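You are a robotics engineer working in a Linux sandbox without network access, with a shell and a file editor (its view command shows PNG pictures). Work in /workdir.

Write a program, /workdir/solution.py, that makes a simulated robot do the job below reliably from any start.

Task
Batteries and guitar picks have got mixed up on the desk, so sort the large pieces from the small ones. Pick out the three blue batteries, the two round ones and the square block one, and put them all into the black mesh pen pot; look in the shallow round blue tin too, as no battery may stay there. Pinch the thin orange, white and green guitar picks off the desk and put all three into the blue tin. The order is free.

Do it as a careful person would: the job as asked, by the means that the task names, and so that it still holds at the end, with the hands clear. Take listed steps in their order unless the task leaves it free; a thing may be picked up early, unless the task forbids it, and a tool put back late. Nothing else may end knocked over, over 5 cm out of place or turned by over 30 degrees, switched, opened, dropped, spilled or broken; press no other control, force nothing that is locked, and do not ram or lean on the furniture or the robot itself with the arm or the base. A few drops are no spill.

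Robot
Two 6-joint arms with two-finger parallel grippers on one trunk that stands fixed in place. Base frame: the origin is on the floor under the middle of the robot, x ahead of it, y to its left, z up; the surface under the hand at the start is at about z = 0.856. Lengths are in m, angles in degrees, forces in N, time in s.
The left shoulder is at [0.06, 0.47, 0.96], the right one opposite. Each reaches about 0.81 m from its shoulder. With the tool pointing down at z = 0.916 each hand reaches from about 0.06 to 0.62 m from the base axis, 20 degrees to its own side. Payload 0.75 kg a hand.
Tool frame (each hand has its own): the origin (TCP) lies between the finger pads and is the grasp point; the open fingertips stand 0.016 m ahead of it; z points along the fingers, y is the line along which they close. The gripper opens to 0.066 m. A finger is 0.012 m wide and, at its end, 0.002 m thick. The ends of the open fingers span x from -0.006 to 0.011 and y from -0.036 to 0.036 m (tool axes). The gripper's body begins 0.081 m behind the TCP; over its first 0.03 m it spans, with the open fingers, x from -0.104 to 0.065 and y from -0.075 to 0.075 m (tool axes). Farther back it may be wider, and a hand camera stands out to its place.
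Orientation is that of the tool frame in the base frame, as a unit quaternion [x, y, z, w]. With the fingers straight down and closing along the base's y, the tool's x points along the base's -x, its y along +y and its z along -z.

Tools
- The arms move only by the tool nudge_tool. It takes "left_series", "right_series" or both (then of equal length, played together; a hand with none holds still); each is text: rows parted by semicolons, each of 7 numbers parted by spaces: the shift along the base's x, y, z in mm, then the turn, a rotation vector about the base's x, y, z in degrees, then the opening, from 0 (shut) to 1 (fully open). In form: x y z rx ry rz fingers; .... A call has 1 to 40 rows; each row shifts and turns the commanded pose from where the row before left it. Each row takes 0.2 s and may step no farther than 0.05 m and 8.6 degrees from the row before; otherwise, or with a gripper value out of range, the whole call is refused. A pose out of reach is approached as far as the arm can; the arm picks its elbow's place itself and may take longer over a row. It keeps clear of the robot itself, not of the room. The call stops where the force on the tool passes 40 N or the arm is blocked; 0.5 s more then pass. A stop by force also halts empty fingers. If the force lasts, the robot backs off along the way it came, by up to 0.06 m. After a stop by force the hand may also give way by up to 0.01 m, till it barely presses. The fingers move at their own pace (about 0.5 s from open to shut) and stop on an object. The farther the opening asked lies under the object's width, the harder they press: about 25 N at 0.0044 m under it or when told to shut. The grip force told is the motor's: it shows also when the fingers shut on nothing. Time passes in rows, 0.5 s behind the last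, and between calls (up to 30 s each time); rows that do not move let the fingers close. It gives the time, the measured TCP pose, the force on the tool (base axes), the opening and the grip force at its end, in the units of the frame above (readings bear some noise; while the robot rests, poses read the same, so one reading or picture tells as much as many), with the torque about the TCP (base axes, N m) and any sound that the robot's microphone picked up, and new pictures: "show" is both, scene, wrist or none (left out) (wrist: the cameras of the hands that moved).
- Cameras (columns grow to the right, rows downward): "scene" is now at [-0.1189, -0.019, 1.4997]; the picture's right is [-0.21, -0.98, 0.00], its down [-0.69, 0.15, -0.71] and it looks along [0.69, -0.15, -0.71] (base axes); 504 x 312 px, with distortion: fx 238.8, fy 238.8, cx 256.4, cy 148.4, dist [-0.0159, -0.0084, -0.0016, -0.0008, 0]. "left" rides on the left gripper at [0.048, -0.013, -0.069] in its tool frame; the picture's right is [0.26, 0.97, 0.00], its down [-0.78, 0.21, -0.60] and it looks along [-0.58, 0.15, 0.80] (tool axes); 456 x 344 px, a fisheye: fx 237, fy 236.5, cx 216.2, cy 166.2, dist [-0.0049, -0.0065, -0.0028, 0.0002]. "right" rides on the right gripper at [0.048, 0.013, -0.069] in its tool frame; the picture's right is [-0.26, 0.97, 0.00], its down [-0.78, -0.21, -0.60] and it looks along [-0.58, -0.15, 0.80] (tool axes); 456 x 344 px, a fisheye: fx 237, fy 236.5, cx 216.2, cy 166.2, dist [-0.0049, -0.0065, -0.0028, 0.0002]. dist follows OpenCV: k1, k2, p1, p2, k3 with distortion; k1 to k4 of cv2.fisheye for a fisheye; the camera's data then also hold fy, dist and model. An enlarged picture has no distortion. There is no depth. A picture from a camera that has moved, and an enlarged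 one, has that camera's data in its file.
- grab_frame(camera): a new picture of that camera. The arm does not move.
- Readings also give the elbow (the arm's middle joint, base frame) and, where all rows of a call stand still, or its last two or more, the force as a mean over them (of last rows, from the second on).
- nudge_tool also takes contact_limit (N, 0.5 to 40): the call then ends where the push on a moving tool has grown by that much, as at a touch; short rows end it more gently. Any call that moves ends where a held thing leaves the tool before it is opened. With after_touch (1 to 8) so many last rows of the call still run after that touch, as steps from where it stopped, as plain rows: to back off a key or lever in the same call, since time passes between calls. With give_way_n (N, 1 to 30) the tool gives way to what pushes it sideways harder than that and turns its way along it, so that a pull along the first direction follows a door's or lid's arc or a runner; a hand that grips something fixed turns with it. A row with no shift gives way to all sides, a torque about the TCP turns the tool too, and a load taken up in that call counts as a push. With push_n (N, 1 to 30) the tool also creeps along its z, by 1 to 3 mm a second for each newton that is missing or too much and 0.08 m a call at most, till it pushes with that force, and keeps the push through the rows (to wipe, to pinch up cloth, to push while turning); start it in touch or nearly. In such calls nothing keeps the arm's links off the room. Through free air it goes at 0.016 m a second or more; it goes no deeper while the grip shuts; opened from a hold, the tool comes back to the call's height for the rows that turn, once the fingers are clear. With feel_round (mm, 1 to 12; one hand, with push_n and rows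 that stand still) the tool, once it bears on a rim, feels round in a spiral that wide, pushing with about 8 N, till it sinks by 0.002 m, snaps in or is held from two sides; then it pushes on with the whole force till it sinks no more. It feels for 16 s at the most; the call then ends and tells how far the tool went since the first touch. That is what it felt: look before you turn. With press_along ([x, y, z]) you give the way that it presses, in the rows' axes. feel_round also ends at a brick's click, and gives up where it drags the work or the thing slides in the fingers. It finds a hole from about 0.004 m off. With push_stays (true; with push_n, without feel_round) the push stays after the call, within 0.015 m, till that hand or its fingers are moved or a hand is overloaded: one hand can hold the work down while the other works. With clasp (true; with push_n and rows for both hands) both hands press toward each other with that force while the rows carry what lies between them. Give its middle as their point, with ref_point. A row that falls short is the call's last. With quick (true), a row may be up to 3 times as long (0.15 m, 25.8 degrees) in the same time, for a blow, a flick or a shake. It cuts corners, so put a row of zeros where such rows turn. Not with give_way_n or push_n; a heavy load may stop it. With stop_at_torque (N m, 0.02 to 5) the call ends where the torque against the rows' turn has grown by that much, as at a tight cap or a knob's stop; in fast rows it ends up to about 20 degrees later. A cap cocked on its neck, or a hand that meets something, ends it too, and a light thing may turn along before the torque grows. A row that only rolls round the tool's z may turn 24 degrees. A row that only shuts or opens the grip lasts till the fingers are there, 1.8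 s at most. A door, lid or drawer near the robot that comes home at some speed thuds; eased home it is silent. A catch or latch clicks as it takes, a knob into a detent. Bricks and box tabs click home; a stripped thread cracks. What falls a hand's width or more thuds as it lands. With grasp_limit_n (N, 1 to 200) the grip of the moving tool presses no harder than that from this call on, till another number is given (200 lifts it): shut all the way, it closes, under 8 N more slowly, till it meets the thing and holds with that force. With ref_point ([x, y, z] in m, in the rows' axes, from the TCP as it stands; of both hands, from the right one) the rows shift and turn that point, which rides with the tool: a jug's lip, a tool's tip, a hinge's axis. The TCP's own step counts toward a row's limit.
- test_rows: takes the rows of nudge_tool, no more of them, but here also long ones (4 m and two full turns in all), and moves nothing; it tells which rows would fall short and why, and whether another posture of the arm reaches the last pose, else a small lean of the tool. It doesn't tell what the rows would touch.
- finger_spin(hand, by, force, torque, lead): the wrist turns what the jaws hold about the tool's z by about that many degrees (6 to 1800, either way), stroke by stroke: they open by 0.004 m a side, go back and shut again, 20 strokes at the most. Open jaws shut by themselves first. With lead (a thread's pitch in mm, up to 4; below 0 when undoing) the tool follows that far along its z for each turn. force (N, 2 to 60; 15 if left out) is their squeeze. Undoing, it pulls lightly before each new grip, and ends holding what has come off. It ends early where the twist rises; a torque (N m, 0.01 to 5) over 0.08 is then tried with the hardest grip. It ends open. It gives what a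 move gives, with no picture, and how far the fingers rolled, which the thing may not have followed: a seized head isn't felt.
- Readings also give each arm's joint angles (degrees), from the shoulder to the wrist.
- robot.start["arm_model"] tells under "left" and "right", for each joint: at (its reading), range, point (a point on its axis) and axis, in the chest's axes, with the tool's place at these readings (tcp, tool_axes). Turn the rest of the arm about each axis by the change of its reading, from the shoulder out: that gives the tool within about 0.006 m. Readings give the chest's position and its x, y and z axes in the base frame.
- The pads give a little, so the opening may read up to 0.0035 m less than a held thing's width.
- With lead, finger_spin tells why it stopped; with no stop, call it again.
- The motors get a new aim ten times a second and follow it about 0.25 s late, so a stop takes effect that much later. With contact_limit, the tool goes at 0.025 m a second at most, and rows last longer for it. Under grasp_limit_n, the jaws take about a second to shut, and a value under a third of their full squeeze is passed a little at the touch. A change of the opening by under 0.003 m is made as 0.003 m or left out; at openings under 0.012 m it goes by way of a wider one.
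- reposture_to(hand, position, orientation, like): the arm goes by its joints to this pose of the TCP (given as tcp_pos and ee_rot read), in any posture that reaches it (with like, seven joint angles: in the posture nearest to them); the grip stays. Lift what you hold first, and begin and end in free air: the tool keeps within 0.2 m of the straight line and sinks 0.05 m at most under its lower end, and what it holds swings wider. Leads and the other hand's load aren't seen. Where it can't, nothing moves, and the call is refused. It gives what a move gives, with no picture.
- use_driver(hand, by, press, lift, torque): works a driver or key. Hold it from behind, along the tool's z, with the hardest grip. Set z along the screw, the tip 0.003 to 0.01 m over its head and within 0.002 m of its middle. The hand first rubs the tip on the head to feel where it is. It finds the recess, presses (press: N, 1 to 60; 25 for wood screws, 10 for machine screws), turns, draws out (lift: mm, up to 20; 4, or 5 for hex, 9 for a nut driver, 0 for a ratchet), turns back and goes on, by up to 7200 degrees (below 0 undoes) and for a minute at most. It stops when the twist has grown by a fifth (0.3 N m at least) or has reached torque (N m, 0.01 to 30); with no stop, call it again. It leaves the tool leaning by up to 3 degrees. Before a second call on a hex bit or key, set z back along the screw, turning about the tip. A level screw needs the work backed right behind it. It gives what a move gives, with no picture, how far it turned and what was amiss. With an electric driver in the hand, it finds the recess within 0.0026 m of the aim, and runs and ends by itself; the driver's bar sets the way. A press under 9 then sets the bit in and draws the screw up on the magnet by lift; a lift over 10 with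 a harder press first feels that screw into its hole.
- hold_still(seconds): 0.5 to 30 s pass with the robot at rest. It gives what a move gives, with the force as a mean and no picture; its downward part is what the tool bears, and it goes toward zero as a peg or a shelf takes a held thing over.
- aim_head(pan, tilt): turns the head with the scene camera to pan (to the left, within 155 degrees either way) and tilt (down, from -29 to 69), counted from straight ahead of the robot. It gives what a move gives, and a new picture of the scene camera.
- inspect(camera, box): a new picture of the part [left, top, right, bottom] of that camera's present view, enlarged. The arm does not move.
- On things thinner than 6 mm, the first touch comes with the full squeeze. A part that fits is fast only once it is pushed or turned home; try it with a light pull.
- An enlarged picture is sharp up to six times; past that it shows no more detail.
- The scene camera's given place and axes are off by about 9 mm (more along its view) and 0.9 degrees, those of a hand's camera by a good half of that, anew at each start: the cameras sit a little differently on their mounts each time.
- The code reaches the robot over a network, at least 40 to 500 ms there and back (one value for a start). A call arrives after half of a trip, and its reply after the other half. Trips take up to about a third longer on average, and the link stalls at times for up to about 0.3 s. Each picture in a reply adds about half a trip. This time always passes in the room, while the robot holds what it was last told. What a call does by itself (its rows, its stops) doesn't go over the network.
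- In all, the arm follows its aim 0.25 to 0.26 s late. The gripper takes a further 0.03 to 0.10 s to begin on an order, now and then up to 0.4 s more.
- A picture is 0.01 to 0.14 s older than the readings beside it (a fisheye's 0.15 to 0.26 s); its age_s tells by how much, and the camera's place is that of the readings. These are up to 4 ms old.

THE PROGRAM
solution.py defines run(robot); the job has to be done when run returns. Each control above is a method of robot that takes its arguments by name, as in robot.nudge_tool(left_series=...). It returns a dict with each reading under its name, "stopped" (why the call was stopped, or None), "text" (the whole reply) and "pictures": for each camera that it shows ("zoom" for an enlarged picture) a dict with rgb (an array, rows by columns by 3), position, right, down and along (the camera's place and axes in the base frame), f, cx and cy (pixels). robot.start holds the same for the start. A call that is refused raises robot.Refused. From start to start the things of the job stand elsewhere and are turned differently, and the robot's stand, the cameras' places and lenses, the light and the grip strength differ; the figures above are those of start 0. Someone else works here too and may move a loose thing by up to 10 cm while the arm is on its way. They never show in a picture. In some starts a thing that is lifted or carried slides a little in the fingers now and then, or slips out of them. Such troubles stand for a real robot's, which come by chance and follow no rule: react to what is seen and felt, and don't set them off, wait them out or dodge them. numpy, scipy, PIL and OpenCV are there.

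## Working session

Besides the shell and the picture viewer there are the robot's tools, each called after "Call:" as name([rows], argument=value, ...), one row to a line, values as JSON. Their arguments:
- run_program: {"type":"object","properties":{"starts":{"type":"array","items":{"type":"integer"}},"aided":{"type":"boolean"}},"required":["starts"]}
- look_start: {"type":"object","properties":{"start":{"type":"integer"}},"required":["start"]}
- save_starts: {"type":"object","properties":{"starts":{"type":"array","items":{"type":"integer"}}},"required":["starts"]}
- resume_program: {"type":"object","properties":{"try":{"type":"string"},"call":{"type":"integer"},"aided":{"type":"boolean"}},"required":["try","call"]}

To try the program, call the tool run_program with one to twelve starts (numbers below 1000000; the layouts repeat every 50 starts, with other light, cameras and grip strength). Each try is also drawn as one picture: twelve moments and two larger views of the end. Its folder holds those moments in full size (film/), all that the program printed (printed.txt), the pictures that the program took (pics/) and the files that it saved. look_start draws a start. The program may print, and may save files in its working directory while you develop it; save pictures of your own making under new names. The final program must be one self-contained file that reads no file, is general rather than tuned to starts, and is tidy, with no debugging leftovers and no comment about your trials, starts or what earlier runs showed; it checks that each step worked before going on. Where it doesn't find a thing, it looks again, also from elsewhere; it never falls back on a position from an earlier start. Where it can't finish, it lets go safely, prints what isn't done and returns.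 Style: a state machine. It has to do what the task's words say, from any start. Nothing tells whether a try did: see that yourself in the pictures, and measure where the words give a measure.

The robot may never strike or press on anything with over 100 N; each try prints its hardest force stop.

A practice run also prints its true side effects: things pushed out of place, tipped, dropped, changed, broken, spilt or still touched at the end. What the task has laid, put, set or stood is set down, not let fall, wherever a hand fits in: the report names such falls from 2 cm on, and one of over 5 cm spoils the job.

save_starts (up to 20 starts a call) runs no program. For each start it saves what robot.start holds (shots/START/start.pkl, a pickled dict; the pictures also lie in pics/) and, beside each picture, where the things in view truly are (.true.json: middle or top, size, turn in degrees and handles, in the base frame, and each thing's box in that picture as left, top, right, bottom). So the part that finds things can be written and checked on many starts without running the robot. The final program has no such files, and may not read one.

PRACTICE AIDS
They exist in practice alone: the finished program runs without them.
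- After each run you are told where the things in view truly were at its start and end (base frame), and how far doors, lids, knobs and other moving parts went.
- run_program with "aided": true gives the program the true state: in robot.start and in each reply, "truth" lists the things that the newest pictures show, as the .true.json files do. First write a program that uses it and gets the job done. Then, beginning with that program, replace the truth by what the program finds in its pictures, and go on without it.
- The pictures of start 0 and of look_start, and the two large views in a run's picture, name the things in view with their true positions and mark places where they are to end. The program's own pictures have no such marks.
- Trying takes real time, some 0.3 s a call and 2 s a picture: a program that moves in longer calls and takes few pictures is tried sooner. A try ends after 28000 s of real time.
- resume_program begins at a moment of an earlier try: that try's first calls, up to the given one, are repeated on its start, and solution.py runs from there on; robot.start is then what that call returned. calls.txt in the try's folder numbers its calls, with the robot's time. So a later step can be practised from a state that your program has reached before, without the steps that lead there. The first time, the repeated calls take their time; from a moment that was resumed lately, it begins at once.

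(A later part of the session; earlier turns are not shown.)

View /workdir/dev/t.png

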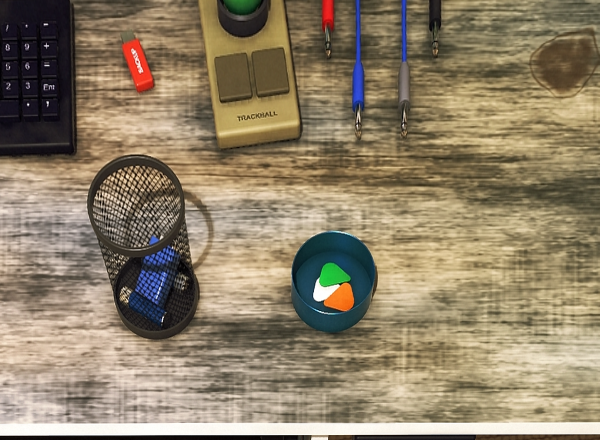

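Call:
run_program(starts=[59,60,61,62,63,64,66], aided=true)

```text
start 59: the program ran to its end; ended at 364 s after 232 calls; force stops 0; side effects: none; picture: runs/036_start59/film.png
truly, at the start (base frame, m): aa battery middle [0.43, 0.0, 0.867], turned -90.0 degrees; pen pot middle [0.545, 0.0, 0.905], turned -90.0 degrees; aa battery middle [0.405, -0.295, 0.863], turned -42.0 degrees; block battery middle [0.598, 0.177, 0.88], turned 45.0 degrees; guitar pick middle [0.454, 0.177, 0.857], turned 169.0 degrees; pick tin middle [0.43, 0.0, 0.867], turned -90.0 degrees; guitar pick middle [0.354, -0.125, 0.857], turned -103.0 degrees; guitar pick middle [0.493, -0.092, 0.857], turned -93.0 degrees; desk up button middle [0.296, -0.118, 0.819], slid to -0.0 (shut 0.0, open 0.002); desk down button middle [0.296, -0.135, 0.819], slid to -0.0 (shut 0.0, open 0.002); left click button middle [0.621, 0.097, 0.876], slid to -0.0 (shut 0.0, open 0.001); right click button middle [0.626, 0.061, 0.876], slid to -0.0 (shut 0.0, open 0.001); number pad comma key middle [0.594, 0.274, 0.873], slid to -0.0 (shut 0.0, open 0.003); patch cable plug middle [0.613, -0.07, 0.862], turned 180.0 degrees
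truly, at the end (base frame, m): aa battery middle [0.43, 0.0, 0.867], turned -90.0 degrees; pen pot middle [0.545, 0.0, 0.905], turned -90.0 degrees; aa battery middle [0.405, -0.295, 0.863], turned -42.0 degrees; block battery middle [0.598, 0.177, 0.88], turned 45.0 degrees; guitar pick middle [0.454, 0.177, 0.857], turned 169.0 degrees; pick tin middle [0.43, 0.0, 0.867], turned -90.0 degrees; guitar pick middle [0.354, -0.125, 0.857], turned -103.0 degrees; guitar pick middle [0.493, -0.092, 0.857], turned -93.0 degrees; Sys key middle [0.589, 0.466, 0.873], slid to -0.0 (shut 0.0, open 0.003); right Alt key middle [0.589, 0.489, 0.873], slid to -0.0 (shut 0.0, open 0.003); Menu key middle [0.59, 0.442, 0.873], slid to -0.0 (shut 0.0, open 0.003); right Ctrl key middle [0.591, 0.419, 0.873], slid to -0.0 (shut 0.0, open 0.003); Space key middle [0.587, 0.56, 0.873], slid to -0.0 (shut 0.0, open 0.003); slash key middle [0.608, 0.469, 0.873], slid to -0.0 (shut 0.0, open 0.003); dot key middle [0.608, 0.488, 0.873], slid to -0.0 (shut 0.0, open 0.003); comma key middle [0.607, 0.506, 0.873], slid to -0.0 (shut 0.0, open 0.003)
truly, parts that move: desk up button slides from 0 (shut) to 2 (open) mm: -0 at the start, -0 to -0 on the way, -0 at the end; desk down button slides from 0 (shut) to 2 (open) mm: -0 at the start, -0 to -0 on the way, -0 at the end; left click button slides from 0 (shut) to 1 (open) mm: -0 at the start, -0 to -0 on the way, -0 at the end; right click button slides from 0 (shut) to 1 (open) mm: -0 at the start, -0 to -0 on the way, -0 at the end; number pad comma key slides from 0 (shut) to 3 (open) mm: -0 at the start, -0 to -0 on the way, -0 at the end; Sys key slides from 0 (shut) to 3 (open) mm: -0 at the start, -0 to -0 on the way, -0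 at the end; Menu key slides from 0 (shut) to 3 (open) mm: -0 at the start, -0 to -0 on the way, -0 at the end; right Ctrl key slides from 0 (shut) to 3 (open) mm: -0 at the start, -0 to -0 on the way, -0 at the end
[18] Trouble: -0.6237259824101926 is not a number from 0 to 344.
[32] Trouble: -0.6237259824101926 is not a number from 0 to 344.
[46] Trouble: -0.6237259824101926 is not a number from 0 to 344.
[60] Trouble: -0.6237259824101926 is not a number from 0 to 344.
[74] Trouble: -0.6237259824101926 is not a number from 0 to 344.
[88] Trouble: -0.6237259824101926 is not a number from 0 to 344.
[102] Trouble: -0.6237259824101926 is not a number from 0 to 344.
[116] Trouble: -0.6237259824101926 is not a number from 0 to 344.
[132] Trouble: -0.6237259824101926 is not a number from 0 to 344.
[146] Trouble: -0.6237259824101926 is not a number from 0 to 344.
[160] Trouble: -0.6237259824101926 is not a number from 0 to 344.
[174] Trouble: -0.6237259824101926 is not a number from 0 to 344.
[188] Trouble: -0.6237259824101926 is not a number from 0 to 344.
[202] Trouble: -0.6237259824101926 is not a number from 0 to 344.
[216] Trouble: -0.6237259824101926 is not a number from 0 to 344.
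[230] Trouble: -0.6237259824101926 is not a number from 0 to 344.
[232] Not done: 2 round battery not seen to go into the pen pot.
[232] Not done: 1 block battery not seen to go into the pen pot.
[232] Not done: 1 orange pick not seen to go into the tin.
[232] Not done: 1 green pick not seen to go into the tin.
[232] Not done: 1 white pick not seen to go into the tin.
pr! RECOVER pr! RECOVER pr! RECOVER pr! RECOVER pr! RECOVER pr! RECOVER pr! RECOVER pr! RECOVER pr! RECOVER pr! RECOVER pr! RECOVER pr! RECOVER pr! RECOVER pr! RECOVER pr! RECOVER pr! RECOVER fi t=364 cpu=35

start 60: the program ran to its end; ended at 496 s after 173 calls; force stops 0; side effects: none; picture: runs/036_start60/film.png
truly, at the start (base frame, m): aa battery middle [0.43, 0.05, 0.867], turned -90.0 degrees; pen pot middle [0.545, 0.05, 0.905], turned -90.0 degrees; aa battery middle [0.551, -0.168, 0.863], turned -104.0 degrees; block battery middle [0.523, 0.191, 0.88], turned -31.0 degrees; guitar pick middle [0.402, 0.238, 0.857], turned -163.0 degrees; pick tin middle [0.43, 0.05, 0.867], turned -90.0 degrees; guitar pick middle [0.381, -0.055, 0.857], turned -115.0 degrees; guitar pick middle [0.576, -0.11, 0.857], turned -107.0 degrees; left click button middle [0.621, 0.147, 0.876], slid to -0.0 (shut 0.0, open 0.001); right click button middle [0.626, 0.111, 0.876], slid to -0.0 (shut 0.0, open 0.001)
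truly, at the end (base frame, m): aa battery middle [0.528, 0.042, 0.867], turned -67.0 degrees; pen pot middle [0.545, 0.05, 0.905], turned -91.0 degrees; aa battery middle [0.564, 0.044, 0.867], turned -107.0 degrees; block battery middle [0.537, 0.057, 0.878], turned -102.0 degrees; guitar pick middle [0.425, 0.04, 0.862], turned -165.0 degrees; pick tin middle [0.433, 0.05, 0.867], turned -90.0 degrees; guitar pick middle [0.432, 0.053, 0.861], turned -14.0 degrees; guitar pick middle [0.443, 0.054, 0.862], turned -21.0 degrees; right Ctrl key middle [0.591, 0.469, 0.873], slid to -0.0 (shut 0.0, open 0.003); Menu key middle [0.59, 0.493, 0.873], slid to -0.0 (shut 0.0, open 0.003); Sys key middle [0.589, 0.516, 0.873], slid to -0.0 (shut 0.0, open 0.003); number pad 0 key middle [0.593, 0.371, 0.873], slid to -0.0 (shut 0.0, open 0.003); right Shift key middle [0.609, 0.484, 0.873], slid to -0.0 (shut 0.0, open 0.003); Enter key middle [0.628, 0.479, 0.873], slid to -0.0 (shut 0.0, open 0.003); Space key middle [0.587, 0.61, 0.873], slid to -0.0 (shut 0.0, open 0.003); backslash key middle [0.647, 0.473, 0.873], slid to -0.0 (shut 0.0, open 0.003)
truly, parts that move: left click button slides from 0 (shut) to 1 (open) mm: -0 at the start, -0 to -0 on the way, -0 at the end; right click button slides from 0 (shut) to 1 (open) mm: -0 at the start, -0 to -0 on the way, -0 at the end; right Ctrl key slides from 0 (shut) to 3 (open) mm: -0 at the start, -0 to -0 on the way, -0 at the end; Menu key slides from 0 (shut) to 3 (open) mm: -0 at the start, -0 to -0 on the way, -0 at the end; Sys key slides from 0 (shut) to 3 (open) mm: -0 at the start, -0 to -0 on the way, -0 at the end; right Shift key slides from 0 (shut) to 3 (open) mm: -0 at the start, -0 to -0 on the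 way, -0 at the end; number pad 0 key slides from 0 (shut) to 3 (open) mm: -0 at the start, -0 to -0 on the way, -0 at the end; Space key slides from 0 (shut) to 3 (open) mm: -0 at the start, -0 to -0 on the way, -0 at the end
[173] The batteries are in the pen pot and the picks are in the tin.
pr SU + + + as s P as s P as s s P ch SU ch fi t=495 cpu=35

start 61: the program ran to its end; ended at 566 s after 189 calls; force stops 0; side effects: none; picture: runs/036_start61/film.png
truly, at the start (base frame, m): aa battery middle [0.43, 0.0, 0.867], turned -90.0 degrees; pen pot middle [0.545, 0.0, 0.905], turned -90.0 degrees; aa battery middle [0.586, -0.266, 0.863], turned 106.0 degrees; block battery middle [0.551, 0.17, 0.88], turned -75.0 degrees; guitar pick middle [0.399, 0.139, 0.857], turned 169.0 degrees; pick tin middle [0.43, 0.0, 0.867], turned -90.0 degrees; guitar pick middle [0.462, -0.116, 0.857], turned 108.0 degrees; guitar pick middle [0.622, -0.118, 0.857], turned 85.0 degrees; left click button middle [0.621, 0.097, 0.876], slid to -0.0 (shut 0.0, open 0.001)
truly, at the end (base frame, m): aa battery middle [0.533, -0.004, 0.867], turned -73.0 degrees; pen pot middle [0.545, 0.0, 0.905], turned -90.0 degrees; aa battery middle [0.555, 0.015, 0.867], turned -36.0 degrees; block battery middle [0.561, -0.014, 0.884], turned -35.0 degrees; guitar pick middle [0.436, -0.002, 0.861], turned -170.0 degrees; pick tin middle [0.438, 0.003, 0.867], turned -91.0 degrees; guitar pick middle [0.449, 0.004, 0.862], turned -21.0 degrees; guitar pick middle [0.43, 0.012, 0.862], turned -18.0 degrees; Space key middle [0.587, 0.56, 0.873], slid to -0.0 (shut 0.0, open 0.003); right Shift key middle [0.609, 0.434, 0.873], slid to -0.0 (shut 0.0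, open 0.003); Enter key middle [0.628, 0.429, 0.873], slid to -0.0 (shut 0.0, open 0.003); number pad 0 key middle [0.593, 0.321, 0.873], slid to -0.0 (shut 0.0, open 0.003); computer keyboard middle [0.633, 0.478, 0.863], turned -88.0 degrees; Back key middle [0.666, 0.428, 0.873], slid to -0.0 (shut 0.0, open 0.003); Shift key middle [0.603, 0.669, 0.873], slid to -0.0 (shut 0.0, open 0.003); Tab key middle [0.64, 0.677, 0.873], slid to -0.0 (shut 0.0, open 0.003)
truly, parts that move: left click button slides from 0 (shut) to 1 (open) mm: -0 at the start, -0 to -0 on the way, -0 at the end; right Ctrl key slides from 0 (shut) to 3 (open) mm: -0 at the start, -0 to -0 on the way, -0 at the end; Space key slides from 0 (shut) to 3 (open) mm: -0 at the start, -0 to -0 on the way, -0 at the end; Down key slides from 0 (shut) to 3 (open) mm: -0 at the start, -0 to -0 on the way, -0 at the end; right Shift key slides from 0 (shut) to 3 (open) mm: -0 at the start, -0 to -0 on the way, -0 at the end; Right key slides from 0 (shut) to 3 (open) mm: -0 at the start, -0 to -0 on the way, -0 at the end; Enter key slides from 0 (shut) to 3 (open) mm: -0 at the start, -0 to -0 on the way, -0 at the end; number pad 0 key slides from 0 (shut) to 3 (open) mm: -0 at the start, -0 to -0 on the way, -0 at the end
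[189] The batteries are in the pen pot and the picks are in the tin.
pr SU + + + as s P as SU as s P as s s s P ch SU ch fi t=564 cpu=40

start 62: the program ran to its end; ended at 577 s after 202 calls; force stops 0; side effects: none; picture: runs/036_start62/film.png
truly, at the start (base frame, m): aa battery middle [0.43, 0.0, 0.867], turned -90.0 degrees; pen pot middle [0.545, 0.0, 0.905], turned -90.0 degrees; aa battery middle [0.552, -0.297, 0.863], turned -17.0 degrees; block battery middle [0.508, 0.18, 0.88], turned -133.0 degrees; guitar pick middle [0.497, 0.12, 0.857], turned -46.0 degrees; pick tin middle [0.43, 0.0, 0.867], turned -90.0 degrees; guitar pick middle [0.38, -0.074, 0.857], turned -25.0 degrees; guitar pick middle [0.451, -0.076, 0.857], turned 151.0 degrees; patch cable plug middle [0.613, -0.07, 0.862], turned 180.0 degrees; patch cable plug middle [0.613, -0.025, 0.862], turned 180.0 degrees
truly, at the end (base frame, m): aa battery middle [0.542, 0.009, 0.867], turned -13.0 degrees; pen pot middle [0.545, 0.0, 0.905], turned -90.0 degrees; aa battery middle [0.542, -0.019, 0.867], turned -8.0 degrees; block battery middle [0.552, 0.006, 0.883], turned 158.0 degrees; guitar pick middle [0.426, -0.006, 0.862], turned -166.0 degrees; pick tin middle [0.434, -0.001, 0.867], turned -91.0 degrees; guitar pick middle [0.432, 0.005, 0.861], turned -17.0 degrees; guitar pick middle [0.443, 0.002, 0.862], turned -17.0 degrees; Space key middle [0.587, 0.56, 0.873], slid to -0.0 (shut 0.0, open 0.003); right Shift key middle [0.609, 0.434, 0.873], slid to -0.0 (shut 0.0, open 0.003); Alt key middle [0.585, 0.63, 0.873], slid to -0.0 (shut 0.0, open 0.003); semicolon key middle [0.627, 0.479, 0.873], slid to -0.0 (shut 0.0, open 0.003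); Enter key middle [0.628, 0.429, 0.873], slid to -0.0 (shut 0.0, open 0.003); computer keyboard middle [0.633, 0.478, 0.863], turned -89.0 degrees; number pad 0 key middle [0.593, 0.321, 0.873], slid to -0.0 (shut 0.0, open 0.003); P key middle [0.645, 0.484, 0.873], slid to -0.0 (shut 0.0, open 0.003)
truly, parts that move: Sys key slides from 0 (shut) to 3 (open) mm: -0 at the start, -0 to -0 on the way, -0 at the end; Menu key slides from 0 (shut) to 3 (open) mm: -0 at the start, -0 to -0 on the way, -0 at the end; right Ctrl key slides from 0 (shut) to 3 (open) mm: -0 at the start, -0 to -0 on the way, -0 at the end; Space key slides from 0 (shut) to 3 (open) mm: -0 at the start, -0 to -0 on the way, -0 at the end; Left key slides from 0 (shut) to 3 (open) mm: -0 at the start, -0 to -0 on the way, -0 at the end; dot key slides from 0 (shut) to 3 (open) mm: -0 at the start, -0 to -0 on the way, -0 at the end; slash key slides from 0 (shut) to 3 (open) mm: -0 at the start, -0 to -0 on the way, -0 at the end; Down key slides from 0 (shut) to 3 (open) mm: -0 at the start, -0 to -0 on the way, -0 at the end
[202] The batteries are in the pen pot and the picks are in the tin.
pr SU + + + as as ch pi SU P as s as P as s s P ch SU ch fi t=576 cpu=41

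start 63: the program ran to its end; ended at 558 s after 185 calls; force stops 0; side effects: none; picture: runs/036_start63/film.png
truly, at the start (base frame, m): aa battery middle [0.43, 0.0, 0.867], turned -90.0 degrees; pen pot middle [0.545, 0.0, 0.905], turned -90.0 degrees; aa battery middle [0.344, -0.255, 0.863], turned -162.0 degrees; block battery middle [0.6, 0.182, 0.88], turned 109.0 degrees; guitar pick middle [0.319, 0.143, 0.857], turned -17.0 degrees; pick tin middle [0.43, 0.0, 0.867], turned -90.0 degrees; guitar pick middle [0.369, -0.099, 0.857], turned 35.0 degrees; guitar pick middle [0.582, -0.136, 0.857], turned -66.0 degrees; left click button middle [0.621, 0.097, 0.876], slid to -0.0 (shut 0.0, open 0.001); right click button middle [0.626, 0.061, 0.876], slid to -0.0 (shut 0.0, open 0.001)
truly, at the end (base frame, m): aa battery middle [0.558, 0.012, 0.867], turned -45.0 degrees; pen pot middle [0.544, -0.002, 0.905], turned -90.0 degrees; aa battery middle [0.549, -0.003, 0.876], turned -147.0 degrees; block battery middle [0.536, -0.011, 0.905], turned 143.0 degrees; guitar pick middle [0.435, -0.003, 0.861], turned -162.0 degrees; pick tin middle [0.43, 0.0, 0.867], turned -90.0 degrees; guitar pick middle [0.416, 0.007, 0.861], turned -6.0 degrees; guitar pick middle [0.441, 0.002, 0.862], turned -16.0 degrees; Space key middle [0.587, 0.56, 0.873], slid to -0.0 (shut 0.0, open 0.003); right Shift key middle [0.609, 0.434, 0.873], slid to -0.0 (shut 0.0, open 0.003); Enter key middle [0.628, 0.429, 0.873], slid to -0.0 (shut 0.0, open 0.003); number pad 0 key middle [0.593, 0.321, 0.873], slid to -0.0 (shut 0.0, open 0.003); computer keyboard middle [0.633, 0.478, 0.863], turned -88.0 degrees; Back key middle [0.666, 0.428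, 0.873], slid to -0.0 (shut 0.0, open 0.003); Shift key middle [0.603, 0.669, 0.873], slid to -0.0 (shut 0.0, open 0.003); upper equaliser high knob middle [0.795, 0.443, 1.094], turned to 0.0 degrees (shut -135.0, open 135.0)
truly, parts that move: left click button slides from 0 (shut) to 1 (open) mm: -0 at the start, -0 to -0 on the way, -0 at the end; right click button slides from 0 (shut) to 1 (open) mm: -0 at the start, -0 to -0 on the way, -0 at the end; Space key slides from 0 (shut) to 3 (open) mm: -0 at the start, -0 to -0 on the way, -0 at the end; right Shift key slides from 0 (shut) to 3 (open) mm: -0 at the start, -0 to -0 on the way, -0 at the end; Right key slides from 0 (shut) to 3 (open) mm: -0 at the start, -0 to -0 on the way, -0 at the end; Enter key slides from 0 (shut) to 3 (open) mm: -0 at the start, -0 to -0 on the way, -0 at the end; number pad 0 key slides from 0 (shut) to 3 (open) mm: -0 at the start, -0 to -0 on the way, -0 at the end; backslash key slides from 0 (shut) to 3 (open) mm: -0 at the start, -0 to -0 on the way, -0 at the end
[185] The batteries are in the pen pot and the picks are in the tin.
pr SU + + + as s P as as s P as s s s P ch SU ch fi t=556 cpu=38

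start 64: the program ran to its end; ended at 662 s after 220 calls; force stops 0; side effects: none; picture: runs/036_start64/film.png
truly, at the start (base frame, m): aa battery middle [0.43, 0.0, 0.867], turned -90.0 degrees; pen pot middle [0.545, 0.0, 0.905], turned -90.0 degrees; aa battery middle [0.375, -0.204, 0.863], turned -23.0 degrees; block battery middle [0.494, 0.132, 0.88], turned 23.0 degrees; guitar pick middle [0.338, 0.095, 0.857], turned -118.0 degrees; pick tin middle [0.43, 0.0, 0.867], turned -90.0 degrees; guitar pick middle [0.332, -0.142, 0.857], turned 176.0 degrees; guitar pick middle [0.518, -0.092, 0.857], turned -47.0 degrees; left click button middle [0.621, 0.097, 0.876], slid to -0.0 (shut 0.0, open 0.001); right click button middle [0.626, 0.061, 0.876], slid to -0.0 (shut 0.0, open 0.001)
truly, at the end (base frame, m): aa battery middle [0.533, -0.012, 0.867], turned -45.0 degrees; pen pot middle [0.547, 0.001, 0.905], turned -90.0 degrees; aa battery middle [0.527, 0.008, 0.878], turned 72.0 degrees; block battery middle [0.559, 0.008, 0.885], turned -80.0 degrees; guitar pick middle [0.434, -0.004, 0.861], turned -159.0 degrees; pick tin middle [0.43, 0.0, 0.867], turned -90.0 degrees; guitar pick middle [0.42, 0.008, 0.861], turned -16.0 degrees; guitar pick middle [0.444, 0.0, 0.862], turned -24.0 degrees; Space key middle [0.587, 0.56, 0.873], slid to -0.0 (shut 0.0, open 0.003); right Shift key middle [0.609, 0.434, 0.873], slid to -0.0 (shut 0.0, open 0.003); Enter key middle [0.628, 0.429, 0.873], slid to -0.0 (shut 0.0, open 0.003); number pad 0 key middle [0.593, 0.321, 0.873], slid to -0.0 (shut 0.0, open 0.003); computer keyboard middle [0.633, 0.478, 0.863], turned -88.0 degrees; Back key middle [0.666, 0.428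, 0.873], slid to -0.0 (shut 0.0, open 0.003); Shift key middle [0.603, 0.669, 0.873], slid to -0.0 (shut 0.0, open 0.003); upper equaliser mid knob middle [0.795, 0.483, 1.094], turned to 0.0 degrees (shut -135.0, open 135.0)
truly, parts that move: left click button slides from 0 (shut) to 1 (open) mm: -0 at the start, -0 to -0 on the way, -0 at the end; right click button slides from 0 (shut) to 1 (open) mm: -0 at the start, -0 to -0 on the way, -0 at the end; right Shift key slides from 0 (shut) to 3 (open) mm: -0 at the start, -0 to -0 on the way, -0 at the end; Enter key slides from 0 (shut) to 3 (open) mm: -0 at the start, -0 to -0 on the way, -0 at the end; number pad 0 key slides from 0 (shut) to 3 (open) mm: -0 at the start, -0 to -0 on the way, -0 at the end; number pad dot key slides from 0 (shut) to 3 (open) mm: -0 at the start, -0 to -0 on the way, -0 at the end; talk button slides from 0 (shut) to 2 (open) mm: -0 at the start, -0 to -0 on the way, -0 at the end; number pad comma key slides from 0 (shut) to 3 (open) mm: -0 at the start, -0 to -0 on the way, -0 at the end
[98] Trouble: the right hand has lost its load.
[220] The batteries are in the pen pot and the picks are in the tin.
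pr SU + + + as as ch pi ca! RECOVER SU as s P as SU as s s P as s s P ch SU ch fi t=659 cpu=48

start 66: the program ran to its end; ended at 538 s after 178 calls; force stops 0; side effects: none; picture: runs/036_start66/film.png
truly, at the start (base frame, m): aa battery middle [0.43, 0.0, 0.867], turned -90.0 degrees; pen pot middle [0.545, 0.0, 0.905], turned -90.0 degrees; aa battery middle [0.41, -0.147, 0.863], turned 180.0 degrees; block battery middle [0.461, 0.243, 0.88], turned -114.0 degrees; guitar pick middle [0.352, 0.138, 0.857], turned -91.0 degrees; pick tin middle [0.43, 0.0, 0.867], turned -90.0 degrees; guitar pick middle [0.39, -0.083, 0.857], turned 71.0 degrees; guitar pick middle [0.458, -0.073, 0.857], turned -101.0 degrees
truly, at the end (base frame, m): aa battery middle [0.53, -0.013, 0.867], turned -46.0 degrees; pen pot middle [0.545, 0.0, 0.905], turned -90.0 degrees; aa battery middle [0.556, -0.017, 0.886], turned -77.0 degrees; block battery middle [0.551, 0.01, 0.881], turned -70.0 degrees; guitar pick middle [0.432, -0.004, 0.861], turned -165.0 degrees; pick tin middle [0.431, 0.0, 0.867], turned -90.0 degrees; guitar pick middle [0.435, 0.017, 0.861], turned -21.0 degrees; guitar pick middle [0.423, 0.01, 0.862], turned -24.0 degrees; Space key middle [0.587, 0.56, 0.873], slid to -0.0 (shut 0.0, open 0.003); right Shift key middle [0.609, 0.434, 0.873], slid to -0.0 (shut 0.0, open 0.003); number pad 0 key middle [0.593, 0.321, 0.873], slid to -0.0 (shut 0.0, open 0.003); computer keyboard middle [0.633, 0.478, 0.863], turned -89.0 degrees; Shift key middle [0.603, 0.669, 0.873], slid to -0.0 (shut 0.0, open 0.003); number pad Ent key middle [0.613, 0.274, 0.873], slid to -0.0 (shut 0.0, open 0.003); number pad equals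 key middle [0.632, 0.275, 0.873], slid to -0.0 (shut 0.0, open 0.003); number pad 9 key middle [0.65, 0.294, 0.873], slid to -0.0 (shut 0.0, open 0.003)
truly, parts that move: Space key slides from 0 (shut) to 3 (open) mm: -0 at the start, -0 to -0 on the way, -0 at the end; right Shift key slides from 0 (shut) to 3 (open) mm: -0 at the start, -0 to -0 on the way, -0 at the end; number pad 0 key slides from 0 (shut) to 3 (open) mm: -0 at the start, -0 to -0 on the way, -0 at the end; Back key slides from 0 (shut) to 3 (open) mm: -0 at the start, -0 to -0 on the way, -0 at the end; Shift key slides from 0 (shut) to 3 (open) mm: -0 at the start, -0 to -0 on the way, -0 at the end; main volume knob turns from -135 (shut) to 135 (open) degrees: -68 at the start, -68 to -68 on the way, -68 at the end; upper equaliser high knob turns from -135 (shut) to 135 (open) degrees: 0 at the start, 0 to 0 on the way, 0 at the end; right Alt key slides from 0 (shut) to 3 (open) mm: -0 at the start, -0 to -0 on the way, -0 at the end
[178] The batteries are in the pen pot and the picks are in the tin.
pr SU + + + as s P as s s P as s P ch SU ch fi t=535 cpu=36
```

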